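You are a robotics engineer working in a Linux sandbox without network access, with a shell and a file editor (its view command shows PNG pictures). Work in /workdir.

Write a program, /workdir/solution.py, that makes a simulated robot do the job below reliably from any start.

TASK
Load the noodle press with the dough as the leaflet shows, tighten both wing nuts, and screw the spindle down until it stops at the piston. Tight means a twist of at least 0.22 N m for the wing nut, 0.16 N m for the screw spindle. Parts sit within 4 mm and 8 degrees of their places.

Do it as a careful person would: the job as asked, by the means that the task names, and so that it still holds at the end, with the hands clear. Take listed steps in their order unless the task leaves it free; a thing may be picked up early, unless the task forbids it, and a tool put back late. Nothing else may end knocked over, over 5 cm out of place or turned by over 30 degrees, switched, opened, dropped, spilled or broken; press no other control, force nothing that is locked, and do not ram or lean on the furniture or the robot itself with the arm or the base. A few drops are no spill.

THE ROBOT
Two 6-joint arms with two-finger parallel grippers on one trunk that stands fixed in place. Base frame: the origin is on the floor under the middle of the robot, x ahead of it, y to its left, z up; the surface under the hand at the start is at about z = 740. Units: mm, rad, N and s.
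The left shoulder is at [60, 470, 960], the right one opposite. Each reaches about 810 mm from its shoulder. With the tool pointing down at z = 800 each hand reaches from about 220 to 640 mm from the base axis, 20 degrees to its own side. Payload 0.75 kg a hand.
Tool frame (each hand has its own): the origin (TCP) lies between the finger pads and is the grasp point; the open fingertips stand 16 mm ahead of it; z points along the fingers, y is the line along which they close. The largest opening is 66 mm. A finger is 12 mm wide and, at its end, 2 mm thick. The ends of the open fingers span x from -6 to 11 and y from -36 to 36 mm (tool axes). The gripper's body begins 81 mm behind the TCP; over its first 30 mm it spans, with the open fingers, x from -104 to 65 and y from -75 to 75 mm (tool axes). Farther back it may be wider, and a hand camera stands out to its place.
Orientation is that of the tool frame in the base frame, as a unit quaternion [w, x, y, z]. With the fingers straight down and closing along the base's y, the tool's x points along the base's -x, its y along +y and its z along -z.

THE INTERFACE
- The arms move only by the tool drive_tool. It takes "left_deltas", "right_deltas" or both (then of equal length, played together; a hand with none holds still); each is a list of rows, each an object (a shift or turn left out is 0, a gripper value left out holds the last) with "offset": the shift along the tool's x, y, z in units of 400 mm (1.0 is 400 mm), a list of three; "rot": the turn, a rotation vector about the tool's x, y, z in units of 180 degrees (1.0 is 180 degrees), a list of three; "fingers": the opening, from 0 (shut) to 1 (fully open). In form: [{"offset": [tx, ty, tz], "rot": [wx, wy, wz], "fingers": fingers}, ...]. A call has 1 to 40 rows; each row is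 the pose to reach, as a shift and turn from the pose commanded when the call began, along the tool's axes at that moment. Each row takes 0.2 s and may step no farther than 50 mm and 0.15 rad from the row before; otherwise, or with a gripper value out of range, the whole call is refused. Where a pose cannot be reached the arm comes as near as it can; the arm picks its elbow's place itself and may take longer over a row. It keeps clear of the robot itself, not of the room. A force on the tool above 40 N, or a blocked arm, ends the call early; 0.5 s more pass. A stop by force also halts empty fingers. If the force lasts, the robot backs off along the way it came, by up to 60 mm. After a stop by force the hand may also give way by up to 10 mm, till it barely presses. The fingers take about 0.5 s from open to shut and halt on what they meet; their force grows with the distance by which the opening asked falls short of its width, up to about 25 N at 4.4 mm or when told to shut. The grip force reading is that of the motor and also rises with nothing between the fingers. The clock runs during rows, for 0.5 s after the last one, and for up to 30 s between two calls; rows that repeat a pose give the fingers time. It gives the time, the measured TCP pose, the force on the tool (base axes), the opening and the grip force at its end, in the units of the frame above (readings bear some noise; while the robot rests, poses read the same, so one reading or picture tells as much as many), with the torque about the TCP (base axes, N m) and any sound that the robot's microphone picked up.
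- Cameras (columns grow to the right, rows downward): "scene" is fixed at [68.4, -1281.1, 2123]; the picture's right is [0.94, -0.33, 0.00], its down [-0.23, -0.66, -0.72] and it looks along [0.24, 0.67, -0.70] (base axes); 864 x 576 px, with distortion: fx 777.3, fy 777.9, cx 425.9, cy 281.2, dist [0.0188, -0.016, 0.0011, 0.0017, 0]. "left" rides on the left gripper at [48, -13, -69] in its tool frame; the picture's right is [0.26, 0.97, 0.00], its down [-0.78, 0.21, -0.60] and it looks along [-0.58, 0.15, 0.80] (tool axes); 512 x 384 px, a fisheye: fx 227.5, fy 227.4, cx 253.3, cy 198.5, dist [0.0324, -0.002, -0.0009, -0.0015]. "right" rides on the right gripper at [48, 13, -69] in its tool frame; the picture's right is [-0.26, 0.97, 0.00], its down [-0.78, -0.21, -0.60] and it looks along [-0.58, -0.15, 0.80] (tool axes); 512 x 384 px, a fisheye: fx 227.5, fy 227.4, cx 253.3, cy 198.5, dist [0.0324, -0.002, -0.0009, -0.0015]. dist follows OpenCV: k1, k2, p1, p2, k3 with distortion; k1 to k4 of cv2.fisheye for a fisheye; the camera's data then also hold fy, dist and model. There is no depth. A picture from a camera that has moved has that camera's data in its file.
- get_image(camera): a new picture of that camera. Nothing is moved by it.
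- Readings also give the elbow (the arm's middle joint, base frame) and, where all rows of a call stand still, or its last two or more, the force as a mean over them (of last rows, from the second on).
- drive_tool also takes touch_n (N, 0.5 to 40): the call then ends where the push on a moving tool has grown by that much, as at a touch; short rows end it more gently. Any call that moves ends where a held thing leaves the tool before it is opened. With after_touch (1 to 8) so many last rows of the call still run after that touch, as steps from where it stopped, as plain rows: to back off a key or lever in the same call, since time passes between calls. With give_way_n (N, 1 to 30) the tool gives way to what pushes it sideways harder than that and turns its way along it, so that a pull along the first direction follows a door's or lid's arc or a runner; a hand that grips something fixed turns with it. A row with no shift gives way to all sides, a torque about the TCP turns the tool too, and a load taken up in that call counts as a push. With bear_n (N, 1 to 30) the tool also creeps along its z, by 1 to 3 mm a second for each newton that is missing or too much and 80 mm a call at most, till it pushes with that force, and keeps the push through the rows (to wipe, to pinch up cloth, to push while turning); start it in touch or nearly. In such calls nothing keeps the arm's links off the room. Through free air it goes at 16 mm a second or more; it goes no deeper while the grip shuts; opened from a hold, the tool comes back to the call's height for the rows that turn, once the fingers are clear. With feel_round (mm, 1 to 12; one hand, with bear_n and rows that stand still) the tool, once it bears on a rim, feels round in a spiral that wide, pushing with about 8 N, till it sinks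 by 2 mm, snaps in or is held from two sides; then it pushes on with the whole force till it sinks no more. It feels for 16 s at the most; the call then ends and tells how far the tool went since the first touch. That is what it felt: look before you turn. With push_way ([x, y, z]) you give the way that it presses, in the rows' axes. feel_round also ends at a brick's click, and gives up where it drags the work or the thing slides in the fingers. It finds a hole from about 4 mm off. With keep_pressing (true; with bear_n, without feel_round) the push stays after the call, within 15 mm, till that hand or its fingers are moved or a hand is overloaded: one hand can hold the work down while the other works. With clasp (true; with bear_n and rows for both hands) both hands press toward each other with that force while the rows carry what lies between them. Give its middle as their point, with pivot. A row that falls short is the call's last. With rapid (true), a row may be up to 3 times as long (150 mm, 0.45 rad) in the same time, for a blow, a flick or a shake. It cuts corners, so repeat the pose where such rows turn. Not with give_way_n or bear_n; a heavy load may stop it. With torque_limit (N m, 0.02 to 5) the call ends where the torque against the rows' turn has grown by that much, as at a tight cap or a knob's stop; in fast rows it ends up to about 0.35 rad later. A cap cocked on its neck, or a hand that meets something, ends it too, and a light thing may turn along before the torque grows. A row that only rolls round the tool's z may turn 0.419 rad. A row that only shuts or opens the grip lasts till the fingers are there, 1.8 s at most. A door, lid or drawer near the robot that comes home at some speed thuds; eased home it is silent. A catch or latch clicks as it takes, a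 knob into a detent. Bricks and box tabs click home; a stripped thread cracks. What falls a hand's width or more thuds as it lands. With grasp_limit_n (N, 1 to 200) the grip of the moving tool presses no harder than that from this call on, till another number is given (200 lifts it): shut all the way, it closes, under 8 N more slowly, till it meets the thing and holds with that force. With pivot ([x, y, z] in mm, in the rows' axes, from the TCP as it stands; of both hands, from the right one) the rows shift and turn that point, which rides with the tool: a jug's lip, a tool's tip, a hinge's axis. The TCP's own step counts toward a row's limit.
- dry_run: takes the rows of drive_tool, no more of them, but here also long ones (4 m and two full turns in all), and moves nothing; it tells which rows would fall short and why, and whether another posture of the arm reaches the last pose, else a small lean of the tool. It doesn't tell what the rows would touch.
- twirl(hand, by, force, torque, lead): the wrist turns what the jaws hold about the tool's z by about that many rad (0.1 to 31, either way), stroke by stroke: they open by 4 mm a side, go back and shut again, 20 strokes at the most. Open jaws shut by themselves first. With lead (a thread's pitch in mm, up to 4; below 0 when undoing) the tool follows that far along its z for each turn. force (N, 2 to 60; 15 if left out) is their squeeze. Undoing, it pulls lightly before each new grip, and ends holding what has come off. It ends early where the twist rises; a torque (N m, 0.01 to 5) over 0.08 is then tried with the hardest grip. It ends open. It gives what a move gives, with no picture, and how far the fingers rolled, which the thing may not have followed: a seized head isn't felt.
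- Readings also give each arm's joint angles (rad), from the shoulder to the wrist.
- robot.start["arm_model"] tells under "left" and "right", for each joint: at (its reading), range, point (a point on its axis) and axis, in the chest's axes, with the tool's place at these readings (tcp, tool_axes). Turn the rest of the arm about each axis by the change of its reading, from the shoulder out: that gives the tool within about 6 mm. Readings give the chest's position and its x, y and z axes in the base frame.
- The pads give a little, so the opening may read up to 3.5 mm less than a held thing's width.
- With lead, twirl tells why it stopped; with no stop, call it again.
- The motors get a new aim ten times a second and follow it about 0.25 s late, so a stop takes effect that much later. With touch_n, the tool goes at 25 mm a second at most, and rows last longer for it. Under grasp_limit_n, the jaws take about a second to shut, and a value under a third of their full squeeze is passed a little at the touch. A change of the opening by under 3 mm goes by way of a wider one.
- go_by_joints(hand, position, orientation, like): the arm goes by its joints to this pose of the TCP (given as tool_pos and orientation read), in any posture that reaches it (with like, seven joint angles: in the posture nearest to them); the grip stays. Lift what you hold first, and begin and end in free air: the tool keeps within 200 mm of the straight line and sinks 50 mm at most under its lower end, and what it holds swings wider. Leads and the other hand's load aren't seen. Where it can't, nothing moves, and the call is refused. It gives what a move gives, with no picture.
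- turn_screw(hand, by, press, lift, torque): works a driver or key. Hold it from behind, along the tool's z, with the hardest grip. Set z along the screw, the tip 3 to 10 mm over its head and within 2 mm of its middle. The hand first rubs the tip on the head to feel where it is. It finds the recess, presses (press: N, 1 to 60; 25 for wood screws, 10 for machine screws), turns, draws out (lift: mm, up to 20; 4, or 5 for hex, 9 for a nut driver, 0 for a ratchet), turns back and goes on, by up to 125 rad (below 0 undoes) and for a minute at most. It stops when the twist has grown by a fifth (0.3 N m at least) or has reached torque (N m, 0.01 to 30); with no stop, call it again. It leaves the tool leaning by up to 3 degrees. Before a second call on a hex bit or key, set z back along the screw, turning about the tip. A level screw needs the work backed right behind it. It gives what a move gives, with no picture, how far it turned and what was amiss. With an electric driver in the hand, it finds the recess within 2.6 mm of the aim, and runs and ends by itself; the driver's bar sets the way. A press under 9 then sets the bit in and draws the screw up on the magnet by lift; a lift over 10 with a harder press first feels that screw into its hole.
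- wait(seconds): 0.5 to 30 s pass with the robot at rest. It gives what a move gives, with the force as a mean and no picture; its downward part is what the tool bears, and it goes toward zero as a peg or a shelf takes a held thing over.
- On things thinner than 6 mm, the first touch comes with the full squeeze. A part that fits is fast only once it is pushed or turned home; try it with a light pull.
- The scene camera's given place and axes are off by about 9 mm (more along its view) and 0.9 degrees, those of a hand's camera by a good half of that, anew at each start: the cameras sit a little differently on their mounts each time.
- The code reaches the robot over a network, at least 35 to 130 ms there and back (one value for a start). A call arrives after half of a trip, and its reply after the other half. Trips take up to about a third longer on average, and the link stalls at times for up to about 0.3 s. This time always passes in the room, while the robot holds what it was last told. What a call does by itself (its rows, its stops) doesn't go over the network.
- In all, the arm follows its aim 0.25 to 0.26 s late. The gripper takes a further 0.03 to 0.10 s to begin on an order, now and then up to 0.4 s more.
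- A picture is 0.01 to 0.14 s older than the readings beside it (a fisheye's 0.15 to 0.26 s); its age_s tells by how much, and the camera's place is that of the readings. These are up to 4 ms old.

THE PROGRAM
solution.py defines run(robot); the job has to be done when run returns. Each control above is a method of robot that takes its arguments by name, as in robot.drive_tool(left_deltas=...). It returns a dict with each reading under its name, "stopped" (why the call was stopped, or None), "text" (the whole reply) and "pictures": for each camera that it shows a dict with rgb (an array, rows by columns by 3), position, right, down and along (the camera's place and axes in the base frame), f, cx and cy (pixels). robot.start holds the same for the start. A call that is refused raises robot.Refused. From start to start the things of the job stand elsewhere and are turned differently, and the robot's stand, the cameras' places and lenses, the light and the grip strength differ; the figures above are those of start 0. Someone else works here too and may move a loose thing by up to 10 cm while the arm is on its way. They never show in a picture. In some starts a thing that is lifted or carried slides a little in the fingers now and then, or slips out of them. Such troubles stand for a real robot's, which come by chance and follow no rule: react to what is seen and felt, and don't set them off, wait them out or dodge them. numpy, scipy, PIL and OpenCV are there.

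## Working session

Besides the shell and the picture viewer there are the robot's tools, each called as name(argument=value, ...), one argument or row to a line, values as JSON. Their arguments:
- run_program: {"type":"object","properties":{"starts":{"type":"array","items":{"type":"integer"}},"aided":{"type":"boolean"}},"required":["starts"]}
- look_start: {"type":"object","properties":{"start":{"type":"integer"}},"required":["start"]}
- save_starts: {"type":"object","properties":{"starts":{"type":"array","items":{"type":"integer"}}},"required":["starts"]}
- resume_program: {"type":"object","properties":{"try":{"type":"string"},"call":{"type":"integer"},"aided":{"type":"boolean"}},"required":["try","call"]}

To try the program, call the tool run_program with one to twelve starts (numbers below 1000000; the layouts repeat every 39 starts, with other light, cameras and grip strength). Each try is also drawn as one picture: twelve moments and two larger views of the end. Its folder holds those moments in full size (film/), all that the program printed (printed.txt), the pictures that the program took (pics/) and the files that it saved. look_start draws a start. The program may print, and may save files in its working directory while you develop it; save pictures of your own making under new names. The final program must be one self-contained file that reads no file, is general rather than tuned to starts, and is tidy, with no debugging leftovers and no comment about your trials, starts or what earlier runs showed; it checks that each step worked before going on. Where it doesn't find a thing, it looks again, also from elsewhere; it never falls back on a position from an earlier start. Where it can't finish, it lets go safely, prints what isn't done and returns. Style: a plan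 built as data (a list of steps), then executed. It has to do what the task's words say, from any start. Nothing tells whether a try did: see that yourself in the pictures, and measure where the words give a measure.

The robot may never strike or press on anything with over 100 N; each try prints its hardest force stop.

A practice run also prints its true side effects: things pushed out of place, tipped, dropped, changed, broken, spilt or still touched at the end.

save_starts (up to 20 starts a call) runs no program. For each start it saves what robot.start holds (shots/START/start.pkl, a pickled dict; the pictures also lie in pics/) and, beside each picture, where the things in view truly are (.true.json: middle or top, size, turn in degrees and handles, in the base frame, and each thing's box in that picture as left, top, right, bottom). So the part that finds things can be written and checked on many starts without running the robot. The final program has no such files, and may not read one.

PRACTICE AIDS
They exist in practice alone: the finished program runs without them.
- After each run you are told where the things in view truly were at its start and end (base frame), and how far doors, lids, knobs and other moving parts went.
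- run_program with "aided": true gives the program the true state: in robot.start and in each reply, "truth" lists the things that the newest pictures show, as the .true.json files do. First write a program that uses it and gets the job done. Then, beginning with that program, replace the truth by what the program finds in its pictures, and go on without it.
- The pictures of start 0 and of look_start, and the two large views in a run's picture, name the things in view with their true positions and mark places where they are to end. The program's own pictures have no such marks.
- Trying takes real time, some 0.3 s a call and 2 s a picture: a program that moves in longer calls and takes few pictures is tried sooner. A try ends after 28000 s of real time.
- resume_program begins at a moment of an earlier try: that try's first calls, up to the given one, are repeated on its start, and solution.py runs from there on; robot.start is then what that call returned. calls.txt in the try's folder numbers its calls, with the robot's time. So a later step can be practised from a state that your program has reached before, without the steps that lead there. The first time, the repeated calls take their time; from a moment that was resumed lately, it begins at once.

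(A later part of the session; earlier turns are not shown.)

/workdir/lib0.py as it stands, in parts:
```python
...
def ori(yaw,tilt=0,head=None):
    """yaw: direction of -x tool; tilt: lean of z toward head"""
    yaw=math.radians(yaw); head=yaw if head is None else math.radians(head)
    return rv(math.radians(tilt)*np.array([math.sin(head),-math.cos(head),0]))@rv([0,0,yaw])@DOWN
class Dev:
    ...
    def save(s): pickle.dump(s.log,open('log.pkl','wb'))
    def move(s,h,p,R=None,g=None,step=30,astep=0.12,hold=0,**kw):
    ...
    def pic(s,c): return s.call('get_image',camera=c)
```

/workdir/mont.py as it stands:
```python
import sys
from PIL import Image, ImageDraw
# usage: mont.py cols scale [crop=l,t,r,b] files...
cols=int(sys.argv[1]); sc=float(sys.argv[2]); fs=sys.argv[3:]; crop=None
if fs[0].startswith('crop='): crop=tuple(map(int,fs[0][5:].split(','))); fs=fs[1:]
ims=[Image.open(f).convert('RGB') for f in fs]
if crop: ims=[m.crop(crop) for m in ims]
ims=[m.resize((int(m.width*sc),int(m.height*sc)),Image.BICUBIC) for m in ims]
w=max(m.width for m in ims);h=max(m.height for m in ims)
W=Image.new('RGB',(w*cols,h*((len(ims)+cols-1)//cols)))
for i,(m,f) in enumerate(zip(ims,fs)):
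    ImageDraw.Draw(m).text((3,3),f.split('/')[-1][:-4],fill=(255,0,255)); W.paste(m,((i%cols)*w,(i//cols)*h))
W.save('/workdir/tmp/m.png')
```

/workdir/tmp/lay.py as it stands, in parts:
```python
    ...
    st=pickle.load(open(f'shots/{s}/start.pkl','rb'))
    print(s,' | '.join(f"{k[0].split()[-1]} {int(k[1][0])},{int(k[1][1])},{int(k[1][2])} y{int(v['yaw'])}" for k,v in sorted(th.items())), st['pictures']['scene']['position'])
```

View /workdir/tmp/m.png

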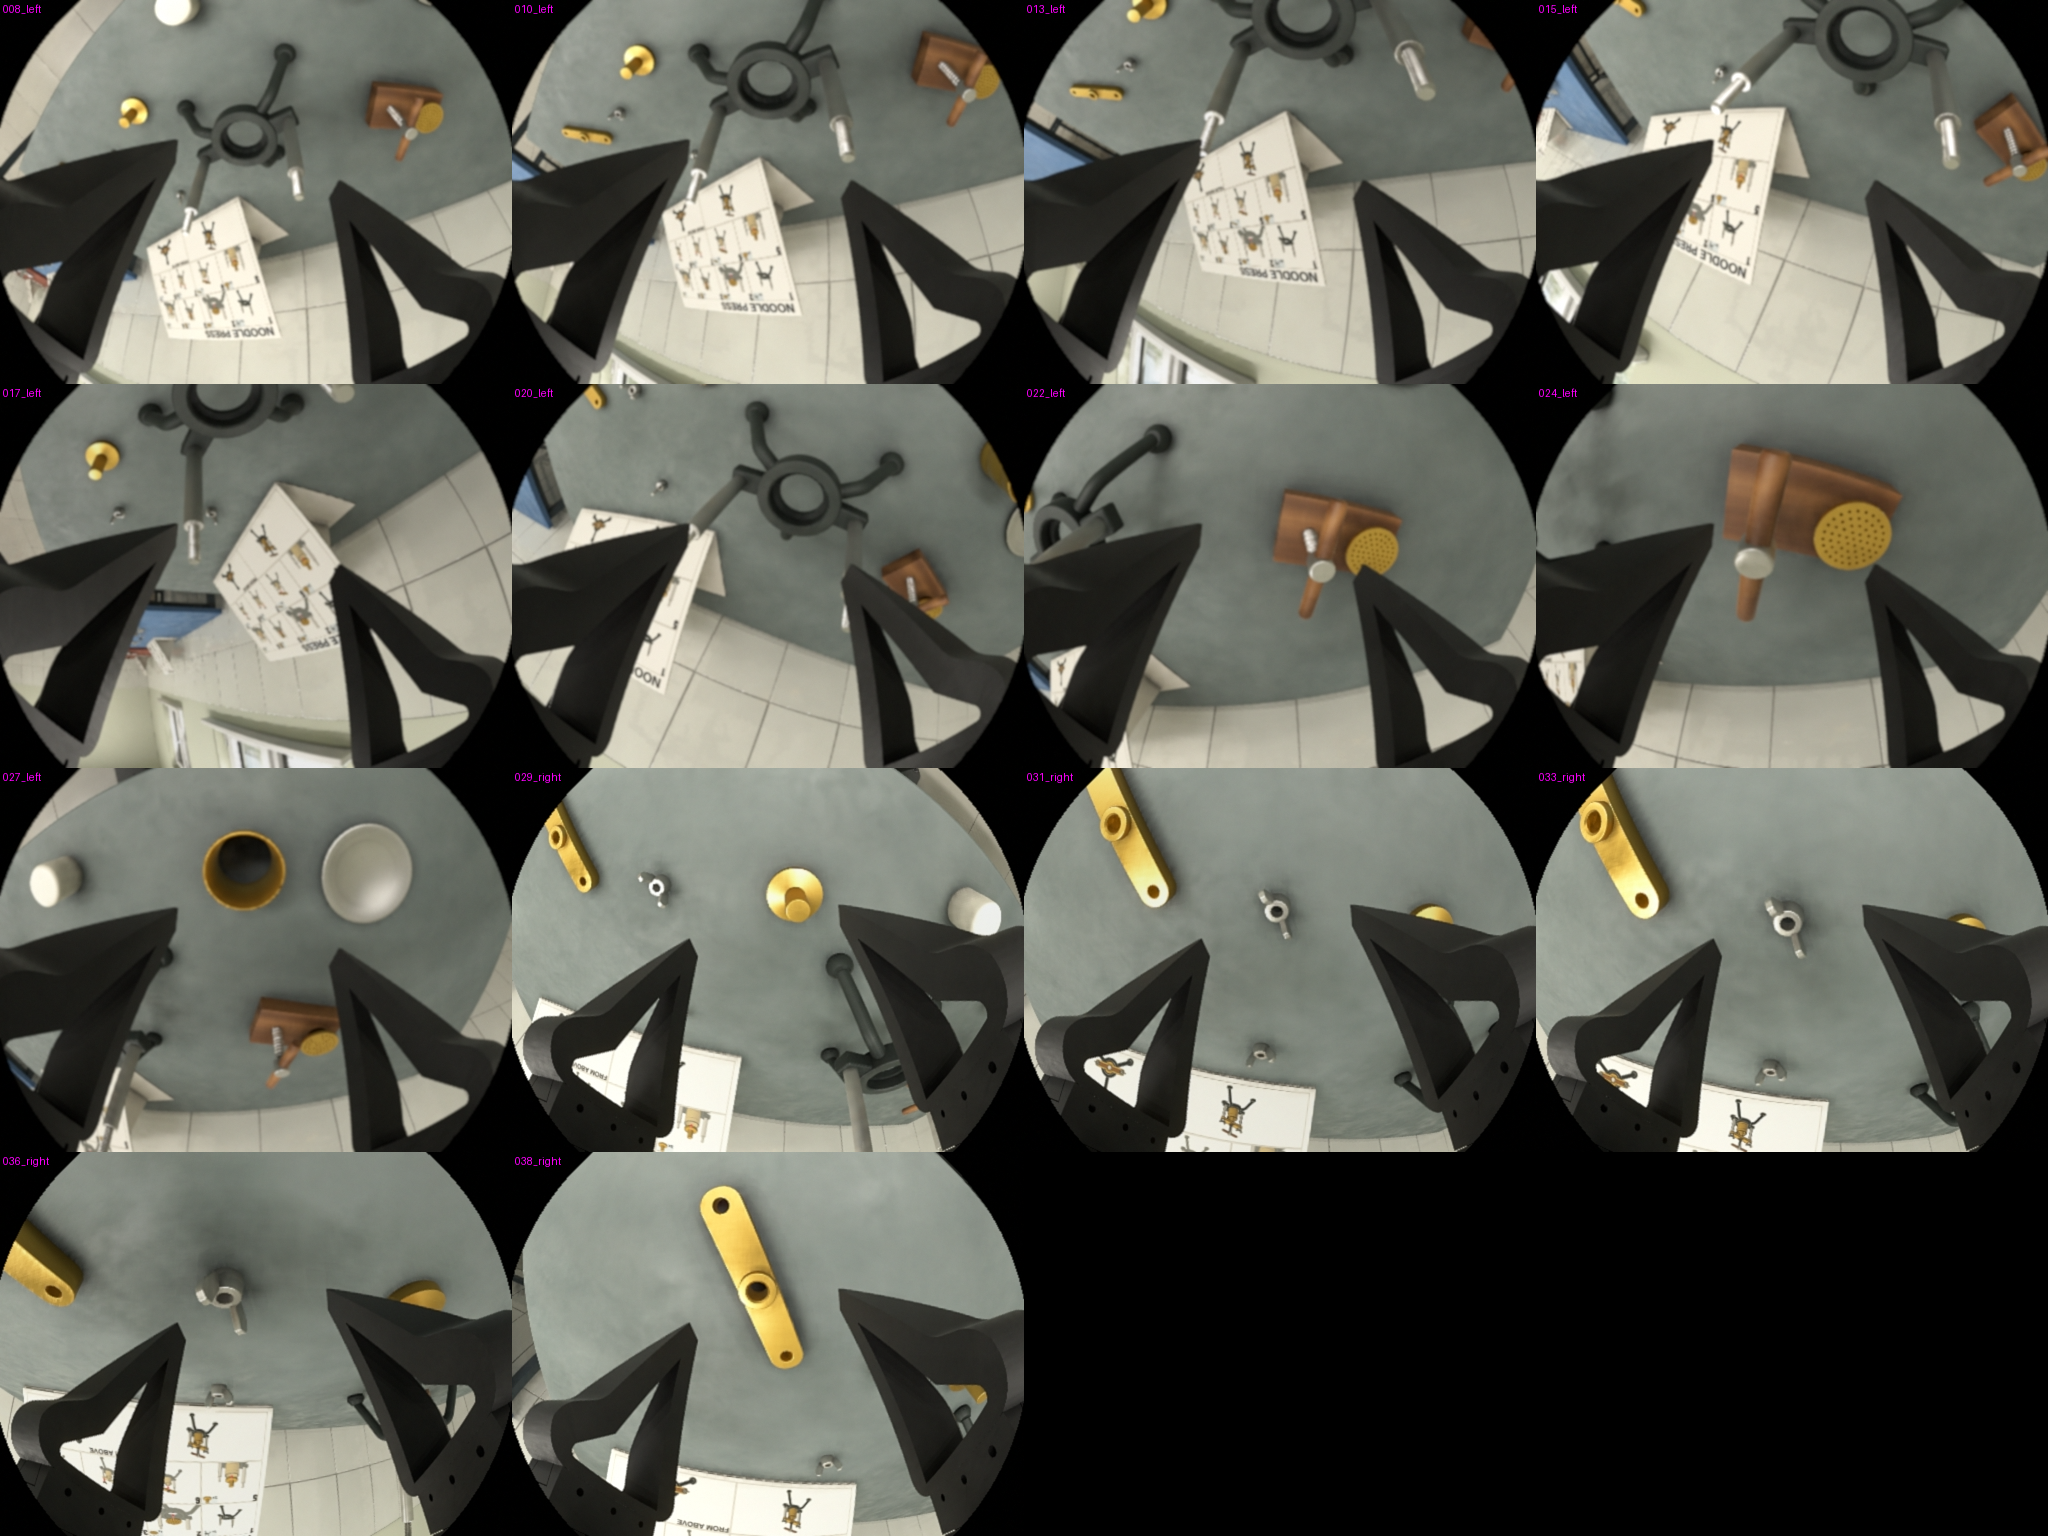

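```bash
cd /workdir; cat > exp.py <<'E'
def tr(r,name): return [(t['centre'],t['yaw'],t['tilt']) for t in r['truth'] if name in t['name']] if isinstance(r['truth'],list) else r['truth']
def run(robot):
    d=Dev(robot)
    print(str(robot.start['truth'])[:600])
    # stand ring at 419,70
    d.move('left',[380,160,1020],ori(0,0),g=0)
    d.move('left',[380,128,900],ori(0,0),g=0)
    d.pic('left')
    for x in range(395,450,6):
        r=d.move('left',[x,128,900],ori(0,0),g=0,hold=2)
        r=d.pic('scene'); print(tr(r,'stand'))
    d.move('left',[380,128,900],ori(0,0),g=0)
    d.save()
E
cat lib0.py exp.py > solution.py
```

```text
(no output)
```

run_program(
  starts=[8],
  aided=true,
)

```text
start 8: the program ran to its end; ended at 17 s after 24 calls; force stops 0; side effects: none; picture: runs/005_start8/film.png
truly, at the start (base frame, mm): noodle disc middle [523.0, 286.0, 782.0], turned 63.0 degrees; press barrel middle [438.0, 491.0, 775.0], turned 98.0 degrees; rice dough roll middle [304.0, 146.0, 762.0], turned -131.0 degrees; piston middle [277.0, 12.0, 762.0], turned -149.0 degrees; bridge bar middle [370.0, -188.0, 750.0], turned -177.0 degrees; wing nut middle [475.0, -69.0, 752.0], turned 38.0 degrees; wing nut middle [527.0, -277.0, 752.0], turned 167.0 degrees; screw spindle middle [496.0, 233.0, 786.0], turned -27.0 degrees; press stand middle [444.0, 70.0, 844.0], turned -90.0 degrees; parts block middle [510.0, 260.0, 760.0], turned -117.0 degrees; leaflet middle [699.0, -178.0, 873.0], turned -86.0 degrees; steel saucer middle [320.0, 390.0, 745.0], turned 90.0 degrees
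truly, at the end (base frame, mm): noodle disc middle [523.0, 286.0, 782.0], turned 63.0 degrees; press barrel middle [438.0, 491.0, 775.0], turned 98.0 degrees; rice dough roll middle [304.0, 146.0, 762.0], turned -131.0 degrees; piston middle [277.0, 12.0, 762.0], turned -149.0 degrees; bridge bar middle [370.0, -188.0, 750.0], turned -177.0 degrees; wing nut middle [475.0, -69.0, 752.0], turned 38.0 degrees; wing nut middle [527.0, -277.0, 752.0], turned 167.0 degrees; screw spindle middle [496.0, 233.0, 786.0], turned -27.0 degrees; press stand middle [471.0, 69.0, 844.0], turned -107.0 degrees; parts block middle [510.0, 260.0, 760.0], turned -117.0 degrees; steel saucer middle [320.0, 390.0, 745.0], turned 90.0 degrees; leaflet middle [699.0, -178.0, 873.0], turned -86.0 degrees
, 5.2, 0.5] T [-0.06, -0.2, 0.09] w 0.0 gf 25.1 q [0.803, 0.487, 0.0, 1.412, 0.002, 1.248, 0.799] stop None
[([444.0, 70.0, 844.0], -90.0, 0)]
left t=5.2 dt=1.27 cmd [401. 128. 900.] err [-9.3 -2.6  2. ] rot [ 0.34  0.57 -0.34] F [-11.4, 9.3, 1.8] T [-0.19, -0.44, 0.18] w 0.0 gf 25.1 q [0.803, 0.497, 0.0, 1.391, 0.005, 1.264, 0.794] stop None
[([445.0, 70.0, 844.0], -90.0, 0)]
left t=6.5 dt=1.18 cmd [407. 128. 900.] err [-11.8  -5.8   3.4] rot [ 0.    0.57 -0.69] F [-13.0, 7.7, 3.2] T [-0.17, -0.51, 0.16] w 0.0 gf 25.1 q [0.801, 0.51, 0.0, 1.365, 0.007, 1.276, 0.785] stop None
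[([447.0, 69.0, 844.0], -92.0, 0)]
left t=7.7 dt=1.13 cmd [413. 128. 900.] err [-13.   -7.9   4.6] rot [-0.11  0.46 -1.03] F [-13.4, 7.1, 3.5] T [-0.11, -0.54, 0.18] w 0.0 gf 25.2 q [0.796, 0.524, 0.0, 1.339, 0.009, 1.286, 0.777] stop None
[([450.0, 68.0, 844.0], -93.0, 0)]
left t=9.0 dt=1.13 cmd [419. 128. 900.] err [-13.9  -8.9   5.3] rot [-0.23  0.46 -1.15] F [-13.5, 6.6, 5.2] T [-0.07, -0.55, 0.17] w 0.0 gf 25.1 q [0.791, 0.536, 0.0, 1.312, 0.009, 1.297, 0.768] stop None
[([453.0, 68.0, 844.0], -95.0, 0)]
left t=10.2 dt=1.17 cmd [425. 128. 900.] err [-12.5  -9.7   5.6] rot [-0.34  0.46 -1.03] F [-11.9, 4.1, 4.8] T [-0.01, -0.47, 0.15] w 0.0 gf 24.7 q [0.78, 0.555, 0.0, 1.281, 0.009, 1.309, 0.761] stop None
[([458.0, 67.0, 844.0], -97.0, 0)]
left t=11.5 dt=1.23 cmd [431. 128. 900.] err [-13.5  -9.8   6.2] rot [-0.34  0.34 -1.15] F [-13.1, 7.6, 4.9] T [-0.09, -0.56, 0.2] w 0.0 gf 25.1 q [0.773, 0.569, 0.0, 1.255, 0.009, 1.321, 0.75] stop None
[([461.0, 67.0, 844.0], -99.0, 0)]
left t=12.8 dt=1.16 cmd [437. 128. 900.] err [-14.3 -10.1   6.9] rot [-0.34  0.34 -1.15] F [-13.3, 7.6, 4.9] T [-0.03, -0.56, 0.19] w 0.0 gf 24.9 q [0.768, 0.581, 0.0, 1.23, 0.009, 1.333, 0.744] stop None
[([463.0, 68.0, 844.0], -101.0, 0)]
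left t=14.0 dt=1.41 cmd [443. 128. 900.] err [-12.1  -9.6   6.8] rot [-0.34  0.34 -1.15] F [-12.3, 5.8, 4.3] T [-0.05, -0.5, 0.15] w 0.0 gf 25.0 q [0.756, 0.6, 0.0, 1.196, 0.009, 1.346, 0.735] stop None
[([468.0, 67.0, 844.0], -104.0, 0)]
left t=15.3 dt=1.41 cmd [449. 128. 900.] err [-12.2  -9.3   6.8] rot [-0.34  0.34 -1.03] F [-13.3, 6.7, 4.7] T [-0.04, -0.51, 0.17] w 0.0 gf 25.2 q [0.747, 0.616, 0.0, 1.168, 0.009, 1.358, 0.726] stop None
[([471.0, 68.0, 844.0], -107.0, 0)]
left t=16.5 dt=0.96 cmd [380. 128. 900.] err [ 1.3 -0.5 -5.6] rot [ 0.34  0.46 -0.23] F [5.1, -5.4, -1.1] T [0.02, 0.06, -0.05] w 0.0 gf 24.5 q [0.817, 0.478, 0.0, 1.45, 0.003, 1.225, 0.81] stop None
```

```bash
cd /workdir
python3 -c "
from PIL import Image
a=Image.open('shots/35/pics/000_scene.png').crop((280,195,510,415)).resize((920,880),Image.BICUBIC)
b=Image.open('runs/004_start0/pics/010_left.png').crop((150,0,380,220)).resize((920,880),Image.BICUBIC)
W=Image.new('RGB',(1840,880));W.paste(a,(0,0));W.paste(b,(920,0))
import numpy as np
x=np.array(W)/255.;Image.fromarray((x**0.65*255).astype('uint8')).save('tmp/m.png')
"
```

```text
(no output)
```

View /workdir/tmp/m.png

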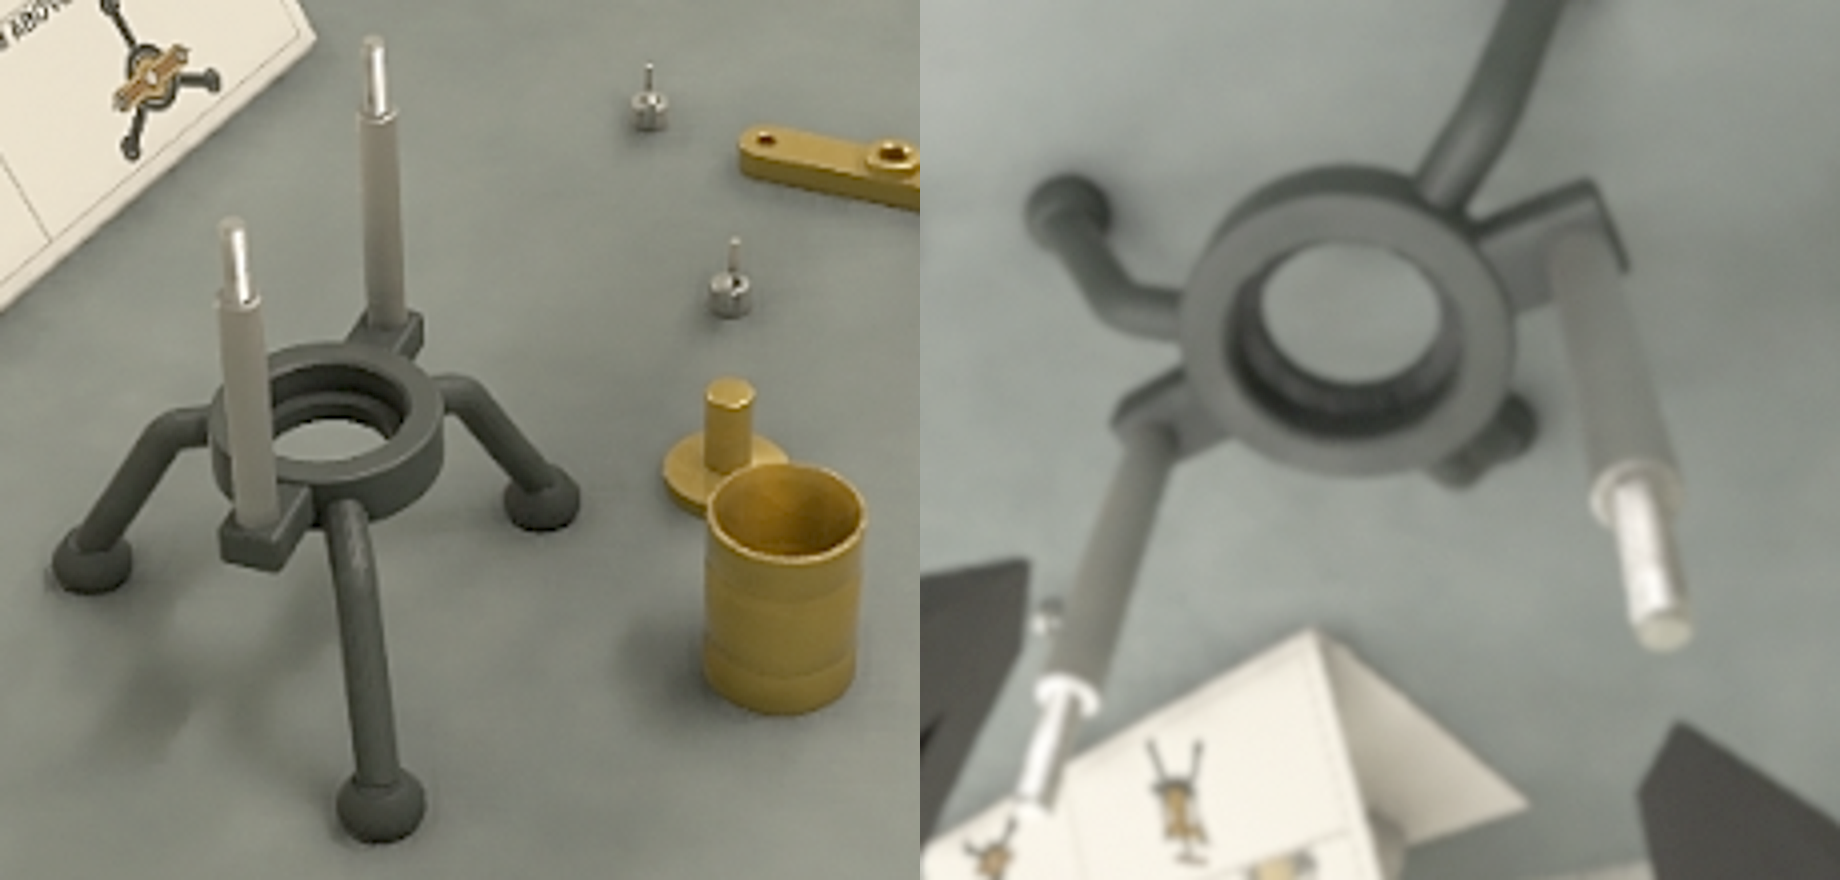

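```bash
cd /workdir; cat > geo.py <<'E'
import math
import numpy as np
import cv2
from scipy.spatial.transform import Rotation
from scipy.spatial import ConvexHull
from scipy.ndimage import map_coordinates

X, Y, Z = np.eye(3)
TABLE = 740.0


# ---------------------------------------------------------------- poses

def unit(v):
    v = np.asarray(v, float)
    return v / (np.linalg.norm(v, axis=-1, keepdims=True) + 1e-12)


def turn(vector):
    return Rotation.from_rotvec(vector).as_matrix()


def turn_of(matrix):
    return Rotation.from_matrix(matrix[:3, :3]).as_rotvec()


def frame(place=(0, 0, 0), axes=None):
    pose = np.eye(4)
    pose[:3, 3] = place
    if axes is not None:
        pose[:3, :3] = axes
    return pose


def upright(x, y, z, yaw=0.0):
    return frame((x, y, z), turn(Z * yaw))


def inverse(pose):
    return frame(-pose[:3, :3].T @ pose[:3, 3], pose[:3, :3].T)


def carry(pose, points):
    return np.asarray(points, float) @ pose[:3, :3].T + pose[:3, 3]


def nudge(pose, step):
    """The pose shifted by step[:3] and turned about its origin by step[3:], in the outer axes."""
    return frame(pose[:3, 3] + step[:3], turn(step[3:]) @ pose[:3, :3])


def gap(pose, other):
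    """The step that nudges other to pose."""
    return np.r_[pose[:3, 3] - other[:3, 3], turn_of(pose[:3, :3] @ other[:3, :3].T)]


def yaw_of(pose):
    return math.atan2(pose[1, 0], pose[0, 0])


def wrap(angle, period=2 * math.pi):
    return (angle + period / 2) % period - period / 2


def across(axis):
    u = unit(np.cross(axis, X if abs(axis[0]) < 0.9 else Y))
    return u, np.cross(axis, u)


# ---------------------------------------------------------------- solids

class Tube:
    """A round rod from a to b, with a bore if one is given."""

    def __init__(self, stuff, a, b, radius, bore=0.0, rims=(0, 1), count=None):
        self.stuff, self.a, self.b = stuff, np.array(a, float), np.array(b, float)
        self.radius, self.bore, self.rims = radius, bore, rims
        self.length = np.linalg.norm(self.b - self.a)
        self.axis = (self.b - self.a) / self.length
        self.round, self.long = count or (int(np.clip(2.5 * radius, 16, 60)), int(np.clip(self.length / 3.5, 2, 20)))

    def hit(self, eye, rays):
        start = eye - self.a
        height, climb = start @ self.axis, rays @ self.axis
        climb = np.where(np.abs(climb) < 1e-9, 1e-9, climb)
        ends = -height / climb, (self.length - height) / climb
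        flat = start - height * self.axis
        a, b = np.maximum(1 - climb ** 2, 1e-12), rays @ flat

        def span(radius):
            square = b * b - a * (flat @ flat - radius * radius)
            root = np.sqrt(np.maximum(square, 0))
            return np.where(square > 0, (-b - root) / a, np.inf), np.where(square > 0, (-b + root) / a, -np.inf)

        near, far = span(self.radius)
        near, far = np.maximum(near, np.minimum(*ends)), np.minimum(far, np.maximum(*ends))
        if self.bore:
            enter, leave = span(self.bore)
            near = np.where((near > enter) & (near < leave), leave, near)
        return np.where((near < far) & (near > 0), near, np.inf)

    def outline(self, eye):
        u, v = across(self.axis)
        angles = np.arange(self.round)[:, None] * 2 * math.pi / self.round
        out, along = np.cos(angles) * u + np.sin(angles) * v, np.cos(angles) * v - np.sin(angles) * u
        points, ways = [], []
        for rim in self.rims:
            for radius in (self.radius, self.bore):
                if radius:
                    points.append((self.a, self.b)[rim] + radius * out)
                    ways.append(along)
        flat = eye - self.a
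        flat = flat - (flat @ self.axis) * self.axis
        cosine = min(self.radius / (np.linalg.norm(flat) + 1e-9), 1.0)
        steps = (np.arange(self.long)[:, None] + 0.5) / self.long * self.length * self.axis
        for sign in (-1, 1):
            side = cosine * unit(flat) + sign * math.sqrt(1 - cosine ** 2) * np.cross(self.axis, unit(flat))
            points.append(self.a + steps + self.radius * side)
            ways.append(np.tile(self.axis, (self.long, 1)))
        return np.vstack(points), np.vstack(ways)


class Ball:
    def __init__(self, stuff, centre, radius, count=24):
        self.stuff, self.centre, self.radius, self.count = stuff, np.array(centre, float), radius, count

    def hit(self, eye, rays):
        start = eye - self.centre
        b = rays @ start
        square = b * b - start @ start + self.radius ** 2
        near = -b - np.sqrt(np.maximum(square, 0))
        return np.where((square > 0) & (near > 0), near, np.inf)

    def outline(self, eye):
        distance = np.linalg.norm(eye - self.centre)
        axis, sine = (eye - self.centre) / distance, min(self.radius / distance, 1.0)
        u = unit(np.cross(axis, [0.3, 0.9, 0.01]))
        v = np.cross(axis, u)
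        angles = np.arange(self.count)[:, None] * 2 * math.pi / max(self.count, 1)
        out = np.cos(angles) * u + np.sin(angles) * v
        return self.centre + self.radius * (sine * axis + math.sqrt(1 - sine ** 2) * out), np.cross(axis, out)


class Hull:
    """The convex hull of some corners; lines are the (corner, corner, samples) that show as edges."""

    def __init__(self, stuff, corners, lines=()):
        self.stuff, self.corners = stuff, np.array(corners, float)
        self.faces = np.unique(np.round(ConvexHull(self.corners).equations, 6), axis=0)
        points, ways = [np.zeros((0, 3))], [np.zeros((0, 3))]
        for i, j, count in lines:
            a, b = self.corners[i], self.corners[j]
            points.append(a + (np.arange(count)[:, None] + 0.5) / count * (b - a))
            ways.append(np.tile(unit(b - a), (count, 1)))
        self.points, self.ways = np.vstack(points), np.vstack(ways)

    def hit(self, eye, rays):
        height, climb = self.faces[:, :3] @ eye + self.faces[:, 3], rays @ self.faces[:, :3].T
        reach = -height / np.where(np.abs(climb) < 1e-9, 1e-9, climb)
        near = np.where(climb < 0, reach, -np.inf).max(axis=1)
        far = np.where(climb >= 0, reach, np.inf).min(axis=1)
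        return np.where((near < far) & (near > 0), near, np.inf)

    def outline(self, eye):
        return self.points, self.ways


def box(stuff, low, high, counts=(0, 0, 0)):
    corners = [[(low, high)[k >> axis & 1][axis] for axis in range(3)] for k in range(8)]
    lines = [(k, k | 1 << axis, counts[axis]) for axis in range(3) for k in range(8) if counts[axis] and not k >> axis & 1]
    return Hull(stuff, corners, lines)


def cast(scene, eye, rays):
    """Depth and stuff of what each ray meets first; scene is a list of (solids, pose)."""
    depth, stuff = np.full(len(rays), np.inf), np.zeros(len(rays), int)
    for solids, pose in scene:
        own_eye, own_rays = carry(inverse(pose), eye), rays @ pose[:3, :3]
        for solid in solids:
            reach = solid.hit(own_eye, own_rays)
            stuff = np.where(reach < depth, solid.stuff, stuff)
            depth = np.minimum(depth, reach)
    return depth, stuff


NOTHING, IRON, POST, STEEL, BRASS, DOUGH, WOOD, FINGER = range(8)


# ---------------------------------------------------------------- pictures

class Picture:
    """A camera's picture with its lens; all geometry here is in the camera's own frame."""

    def __init__(self, shot):
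        self.rgb = np.asarray(shot['rgb'])
        self.focus, self.middle = np.array([shot['f'], shot.get('fy', shot['f'])]), np.array([shot['cx'], shot['cy']])
        self.lens, self.fisheye = np.array(shot.get('dist', np.zeros(5)), float), shot.get('model') == 'fisheye'
        axes = Rotation.from_matrix(np.column_stack([shot['right'], shot['down'], shot['along']])).as_matrix()
        self.told = frame(shot['position'], axes)
        self.colour = cv2.GaussianBlur(self.rgb.astype(np.float32), (0, 0), 0.6)
        self.height, self.width = self.rgb.shape[:2]

    def pixels(self, points):
        points = np.atleast_2d(points)
        k = self.lens
        if self.fisheye:
            side = np.hypot(points[:, 0], points[:, 1]) + 1e-9
            angle = np.arctan2(side, points[:, 2])
            s = np.minimum(angle, 1.6) ** 2
            flat = points[:, :2] * (angle * (1 + s * (k[0] + s * (k[1] + s * (k[2] + s * k[3])))) / side)[:, None]
        else:
            x, y = (points[:, :2] / np.maximum(points[:, 2:], 1e-6)).T
            s = np.minimum(x * x + y * y, 2.0)
            grow = 1 + s * (k[0] + s * (k[1] + s * k[4]))
            flat = np.column_stack([x * grow + 2 * k[2] * x * y + k[3] * (s + 2 * x * x),
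                                    y * grow + 2 * k[3] * x * y + k[2] * (s + 2 * y * y)])
        return flat * self.focus + self.middle

    def rays(self, pixels):
        pixels = np.atleast_2d(pixels).astype(float)
        flat = (pixels - self.middle) / self.focus
        if not self.fisheye:
            for _ in range(4):
                flat = flat + (pixels - self.pixels(np.column_stack([flat, np.ones(len(flat))]))) / self.focus
            return unit(np.column_stack([flat, np.ones(len(flat))]))
        bent = np.linalg.norm(flat, axis=1) + 1e-9
        angle, k = bent, self.lens
        for _ in range(4):
            s = angle ** 2
            angle = bent / (1 + s * (k[0] + s * (k[1] + s * (k[2] + s * k[3]))))
        return np.column_stack([flat * (np.sin(angle) / bent)[:, None], np.cos(angle)])

    def inside(self, pixels, margin=3):
        good = np.all((pixels > margin) & (pixels < [self.width - 1 - margin, self.height - 1 - margin]), axis=-1)
        if self.fisheye:
            good &= np.linalg.norm(pixels - self.middle, axis=-1) < 250 - margin
        return good

    def sample(self, pixels):
        flat = pixels.reshape(-1, 2).T[::-1]
        planes = [map_coordinates(self.colour[:, :, c], flat, order=1, mode='nearest') for c in range(3)]
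        return np.stack(planes, axis=-1).reshape(pixels.shape[:-1] + (3,))


def outline_of(solids, eye):
    parts = [solid.outline(eye) for solid in solids]
    return np.vstack([p[0] for p in parts]), np.vstack([p[1] for p in parts])


class Edges:
    """The visible edge points of a model at a pose, with what lies on either side of each."""

    def __init__(self, picture, solids, pose, others=()):
        points, ways = outline_of(solids, inverse(pose)[:3, 3])
        seen = carry(pose, points)
        pixels = picture.pixels(seen)
        along = picture.pixels(seen + 0.05 * ways @ pose[:3, :3].T) - pixels
        index = np.flatnonzero(picture.inside(pixels) & (seen[:, 2] > 0))
        points, seen, pixels, along = points[index], seen[index], pixels[index], unit(along[index])
        normals = np.column_stack([-along[:, 1], along[:, 0]])
        scene, distance = [(solids, pose)] + list(others), np.linalg.norm(seen, axis=1)
        probes = np.vstack([pixels + s * normals for s in (-1.5, -0.15, 0.15, 1.5)])
        depth, stuff = (a.reshape(4, -1) for a in cast(scene, np.zeros(3), picture.rays(probes)))
        near = np.minimum(depth, distance + 400)
        visible = np.maximum(near[1], near[2]) > distance - 0.6
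        kink = np.abs(near[0] + near[3] - 2 * distance) > 0.7 * 1.5 * distance / picture.focus[0]
        keep = visible & (kink | (stuff[0] != stuff[3]))
        self.index, self.points, self.pixels, self.normals = index[keep], points[keep], pixels[keep], normals[keep]
        self.behind, self.ahead = stuff[0, keep], stuff[3, keep]
        self.step = (np.abs(near[1] - near[2]) > 2)[keep]
E
cat > dv.py <<'E'
import json,pickle
from PIL import Image
from geo import *
np.set_printoptions(precision=2, suppress=True, linewidth=200)
def load(path):
    s=json.load(open(path[:-4]+'.json')); s['rgb']=np.array(Image.open(path).convert('RGB')); return Picture(s)
def draw(pic,items,sc=3,crop=None,gamma=0.75):
    im=(255*(pic.rgb/255.)**gamma).astype(np.uint8)
    if crop is None: crop=(0,0,pic.width,pic.height)
    l,t,r,b=[int(v) for v in crop]; l=max(l,0);t=max(t,0)
    im=cv2.resize(im[t:b,l:r],None,fx=sc,fy=sc,interpolation=cv2.INTER_CUBIC).copy()
    for px,col in items:
        for u,v in px:
            cv2.circle(im,(int(((u-l+.5)*sc-.5)*16),int(((v-t+.5)*sc-.5)*16)),20,col,-1,cv2.LINE_AA,4)
    return im
def sheet(ims,cols,path='/workdir/tmp/m.png'):
    h=max(i.shape[0] for i in ims);w=max(i.shape[1] for i in ims)
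    W=np.zeros((h*((len(ims)+cols-1)//cols),w*cols,3),np.uint8)
    for k,i in enumerate(ims): W[(k//cols)*h:(k//cols)*h+i.shape[0],(k%cols)*w:(k%cols)*w+i.shape[1]]=i
    Image.fromarray(W).save(path)
def truth(s):
    th={}
    for c in ['scene','left','right']:
        for x in json.load(open(f'/workdir/shots/{s%39}/pics/000_{c}.true.json'))['things']: th[(x['name'],tuple(x['centre']))]=x
    return list(th.values())
E
cat > tmp/a.py <<'E'
import sys; sys.path.insert(0,'/workdir')
from dv import *
from scipy.optimize import least_squares
# rough dimensions from hand-picked points in scene picture 35 (zoom 4, origin 280,195)
pic=load('shots/35/pics/000_scene.png')
z=lambda u,v:np.array([280+u/4-.4,195+v/4-.4])
def f(x):
    T=nudge(pic.told,x[:6]); a,zs,zr,zf,zb=x[6:]
    P=[(569,20+a,948),(569,20-a,948),(569,20+a,zs),(569,20-a,zs),(569,20,zr),(669,20,zf),(519,20+86.6,zf),(519,20-86.6,zf),(569,20+a,zb),(569,20-a,zb),(415,-7,810),(459,-99,785)]
    U=[z(232,221),z(373,40),z(239,299),z(379,115),z(326,410),z(92,563),z(382,806),z(542,499),z(259,522),z(388,320),z(786,513),z(730,392)]
    return np.r_[(pic.pixels(carry(inverse(T),P))-U).ravel(),x[:3]/30]
r=least_squares(f,[0]*6+[58,922,826,750,820]); print(r.x,np.abs(r.fun).max())
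T=nudge(pic.told,r.x[:6])
def at(u,v,zz):
    d=T[:3,:3]@pic.rays(z(u,v))[0]; return T[:3,3]+d*(zz-T[2,3])/d[2]-[569,20,0]
zr=r.x[8]
print(at(209,415,zr),at(445,405,zr),at(412,410,zr))
for p in [(221,527),(277,540),(423,316),(367,307)]: print(at(*p,r.x[10]))
E
python3 tmp/a.py
```

```text
[ -1.36   9.12  -3.64  -0.01  -0.    -0.    59.   919.7  836.49 745.32 833.82] 1.7137134672778416
[ 36.92  14.7  836.49] [-37.46 -14.86 836.49] [-27.75  -8.77 836.49]
[  9.97  66.14 833.82]
[ -9.88  66.82 833.82]
[-10.09 -66.47 833.82]
[ 11.14 -65.76 833.82]
```

```bash
cd /workdir; cat >> geo.py <<'E'


GREY = np.array([0.3, 0.5, 0.2])
YELLOW = np.array([0.6, 0.4, -1.0])
RED = np.array([1.2, -0.8, -0.4])


def contrast_rule(behind, ahead):
    """The colour change expected across an edge from one stuff to another; zero where it may be any."""
    if behind == ahead:
        return np.zeros(3)
    for stuff, colour in ((FINGER, -GREY), (BRASS, YELLOW), (WOOD, RED), (DOUGH, GREY), (IRON, -GREY)):
        if stuff in (behind, ahead):
            if stuff == IRON and POST in (behind, ahead):
                break
            return colour if stuff == ahead else -colour
    return np.zeros(3)


RULES = np.array([[contrast_rule(a, b) for b in range(8)] for a in range(8)])


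def edge_scores(picture, edges, offsets):
    """How much each place along each edge point's normal looks like that edge, from 0 toward 1."""
    along = edges.normals[:, None, ::-1] * [1, -1]
    line = edges.pixels[:, None] + offsets[None, :, None] * edges.normals[:, None]
    wide = np.concatenate([line[:, :1] - np.array([1.0, 0.5])[:, None] * edges.normals[:, None], line,
                           line[:, -1:] + np.array([0.5, 1.0])[:, None] * edges.normals[:, None]], axis=1)
    colours = sum(picture.sample(wide + k * along) for k in (-1, 0, 1)) / 3
    change = colours[:, 4:] - colours[:, :-4]
    rule = RULES[edges.behind, edges.ahead]
    score = np.where(rule.any(axis=1)[:, None], np.einsum('nsc,nc->ns', change, rule),
                     np.linalg.norm(change, axis=2) / math.sqrt(3))
    level = (colours[:, 2:-2] @ GREY).mean(axis=1, keepdims=True)
    return np.maximum(score, 0) / (0.1 * level + 6) * picture.inside(line, 1)


def match(picture, edges, reach):
    """For each edge point the shift along its normal to the edge in the picture, and how sure that is."""
    offsets = np.arange(-math.ceil(reach) - 0.5, math.ceil(reach) + 0.6, 0.5)
    score = edge_scores(picture, edges, offsets)
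    before, here, after = score[:, :-2], score[:, 1:-1], score[:, 2:]
    merit = np.where((here >= before) & (here > after), here / (1 + here), 0) * np.exp(-(offsets[1:-1] / reach) ** 2)
    rows, best = np.arange(len(score)), merit.argmax(axis=1)
    a, b, c = before[rows, best], here[rows, best], after[rows, best]
    shift = offsets[1:-1][best] + 0.25 * (a - c) / np.minimum(a - 2 * b + c, -1e-9) * (merit[rows, best] > 0)
    return shift, np.where(merit[rows, best] > 0, b * b / (0.25 + b * b), 0)


def fit(picture, solids, pose, spread, others=(), reaches=(6, 4, 3, 2, 2), anchor=None):
    """Refine a model's pose in the camera's frame to the picture's edges.

    spread is a 6 x k matrix whose columns are the steps (as for nudge) that the pose may be off from the anchor,
    one standard deviation each. Gives the pose, the share of edge points that agree, and their information matrix.
    """
    anchor = pose if anchor is None else anchor
    state = np.linalg.lstsq(spread, gap(pose, anchor), rcond=None)[0]
    share, information = 0.0, np.zeros((6, 6))
    for reach in reaches:
        pose = nudge(anchor, spread @ state)
        edges = Edges(picture, solids, pose, others)
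        if len(edges.points) < 8:
            return pose, 0.0, np.zeros((6, 6))
        shift, sure = match(picture, edges, reach)
        slope = slopes(picture, edges, pose)
        lever, step = slope @ spread, np.zeros(len(state))
        for width in (reach, reach / 2, max(reach / 3, 0.7), max(reach / 4, 0.6)):
            weight = sure / (1 + ((shift - lever @ step) / width) ** 2) ** 2 / 1.5 ** 2
            step = np.linalg.solve(lever.T * weight @ lever + np.eye(len(state)), lever.T * weight @ shift - state)
        state = state + step
        share = float(np.mean(sure * (np.abs(shift - lever @ step) < 1.0)))
        information = slope.T * weight @ slope
    return nudge(anchor, spread @ state), share, information


def slopes(picture, edges, pose):
    """How far each edge point moves along its normal, in pixels, for a nudge of the pose."""
    seen = carry(pose, edges.points)
    shift = np.column_stack([np.sum((picture.pixels(seen + 0.01 * axis) - edges.pixels) * edges.normals, axis=1)
                             for axis in (X, Y, Z)]) / 0.01
    return np.hstack([shift, np.cross(seen - pose[:3, 3], shift)])


def search(picture, solids, pose, steps, others=()):
    """Of the pose nudged by each of the steps, the one whose edges agree best with the picture, and how well."""
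    edges = Edges(picture, solids, pose, others)
    if len(edges.points) < 8:
        return pose, 0.0
    pick = np.linspace(0, len(edges.points) - 1, min(len(edges.points), 220)).astype(int)
    arms = edges.points[pick] @ pose[:3, :3].T
    turned = np.einsum('kij,nj->kni', Rotation.from_rotvec(steps[:, 3:]).as_matrix(), arms)
    pixels = picture.pixels((turned + (pose[:3, 3] + steps[:, :3])[:, None]).reshape(-1, 3)).reshape(len(steps), -1, 2)
    good = picture.inside(pixels)
    cols, rows = (np.clip(np.rint(pixels[..., k]).astype(int), 0, n - 1) for k, n in enumerate((picture.width, picture.height)))
    soft = cv2.GaussianBlur(picture.colour, (0, 0), 1.2)
    level = 0.1 * soft @ GREY + 6
    slope_x, slope_y = (cv2.Sobel(soft, cv2.CV_32F, *way) / (2.5 * level[..., None]) for way in ((1, 0), (0, 1)))
    normals, rule = edges.normals[pick].astype(np.float32), RULES[edges.behind, edges.ahead][pick]
    change = slope_x[rows, cols] * normals[:, :1] + slope_y[rows, cols] * normals[:, 1:]
    score = np.where(rule.any(axis=1), np.einsum('knc,nc->kn', change, rule), 0.6 * np.linalg.norm(change, axis=2) / math.sqrt(3))
    merit = np.mean(good * score / (1 + np.abs(score)), axis=1)
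    return nudge(pose, steps[merit.argmax()]), float(merit.max())


def lattice(*ranges):
    """All sums of one step from each range; a range is (six-vector, how far either way, how many values)."""
    steps = np.zeros((1, 6))
    for way, far, count in ranges:
        steps = (steps[:, None] + np.linspace(-far, far, count)[:, None] * way).reshape(-1, 6)
    return steps


def shift_of(way):
    return np.r_[way, 0, 0, 0]


def spin_of(axis):
    return np.r_[0, 0, 0, axis]
E
cat > models.py <<'E'
from geo import *
SP=dict(a=59,zs=180,zt=208,rp=7,rs=4,zr=97,zb=77,ro=40,ri=28,zl=85,rl=23,ax=10,ay=67,az=93,az0=81,R=100,zf=6,rf=12.5,kr=62,kz=83,kz0=86,rg=7,lz=6)
def stand(p=SP):
    g=type('o',(),p)
    s=[Tube(IRON,(0,0,g.zl),(0,0,g.zr),g.ro,g.ri,rims=(1,),count=(60,3)),Tube(IRON,(0,0,g.zb),(0,0,g.zl),g.ro,g.rl,count=(60,2))]
    for k in (-1,1):
        s+=[Tube(POST,(0,k*g.a,g.az),(0,k*g.a,g.zs),g.rp,rims=(1,),count=(16,16)),Tube(STEEL,(0,k*g.a,g.zs),(0,k*g.a,g.zt),g.rs,rims=(1,),count=(12,8)),
            box(IRON,(-g.ax,k*36,g.az0),(g.ax,k*g.ay,g.az),(4,6,2))]
    for k in range(3):
        o=turn(Z*k*2*math.pi/3)@X
        s+=[Ball(IRON,o*g.R+Z*g.zf,g.rf),Tube(IRON,o*36+Z*g.kz0,o*g.kr+Z*g.kz,g.rg,rims=(),count=(8,5)),Ball(IRON,o*g.kr+Z*g.kz,g.rg,0),Tube(IRON,o*g.kr+Z*g.kz,o*g.R+Z*g.lz,g.rg,rims=(),count=(8,18))]
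    return s
E
cat > tmp/a.py <<'E'
import sys,time; sys.path.insert(0,'/workdir')
from dv import *; from models import *
ims=[]
for f,xy in [('shots/35/pics/000_scene.png',(569,20)),('shots/2/pics/000_scene.png',(519,20)),('runs/004_start0/pics/008_left.png',(519,20)),('runs/004_start0/pics/010_left.png',(519,20)),('runs/004_start0/pics/020_left.png',(519,20)),('shots/29/pics/000_scene.png',(569,20))]:
    pic=load(f); S=stand()
    T0=inverse(pic.told)@upright(*xy,740)
    t=time.time()
    d=unit(T0[:3,3]+T0[:3,2]*90);u,v=across(d)
    T,m=search(pic,S,T0,lattice((shift_of(u),30,31),(shift_of(v),30,31)))
    t1=time.time()
    T,sh,inf=fit(pic,S,T,np.diag([20,20,20,.1,.1,.1]),reaches=(8,8,6,4,3,2,2))
    print(f,m,sh,t1-t,time.time()-t1, gap(upright(*xy,740)@inverse(T),pic.told)*[1,1,1,57.3,57.3,57.3])
    e=Edges(pic,S,T); c=(e.pixels.min(0)+e.pixels.max(0))/2
    ims.append(draw(pic,[(e.pixels,(255,0,0))],2.5,(c[0]-120,c[1]-120,c[0]+120,c[1]+120)))
sheet(ims,3)
E
python3 tmp/a.py
```

```text
shots/35/pics/000_scene.png 0.5280384304919455 0.692489633742695 0.09965348243713379 0.06539797782897949 [-4.66 14.52 -6.11 -0.61 -0.47 -0.21]
shots/2/pics/000_scene.png 0.4974007052327561 0.6201684099348275 0.06320595741271973 0.0631556510925293 [-12.94  30.25 -30.76  -1.68  -1.01  -2.48]
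runs/004_start0/pics/008_left.png 0.5235434618601075 0.5960385937832586 0.05111098289489746 0.06298422813415527 [-1.11  5.11 -9.24  1.16 -0.39 -0.19]
runs/004_start0/pics/010_left.png 0.4883565291504557 0.5879619864898381 0.05028271675109863 0.06210064888000488 [-0.65  2.47 -8.27  1.5  -0.29 -0.34]
runs/004_start0/pics/020_left.png 0.4431003154432955 0.508386732341352 0.04992175102233887 0.06224465370178223 [ 3.24 -0.23 -6.46  2.2  -0.24 -0.32]
shots/29/pics/000_scene.png 0.5260204569762772 0.7101437324026486 0.05520772933959961 0.0633382797241211 [ -1.6  -17.98  -0.55   0.76  -0.25  -0.13]
```

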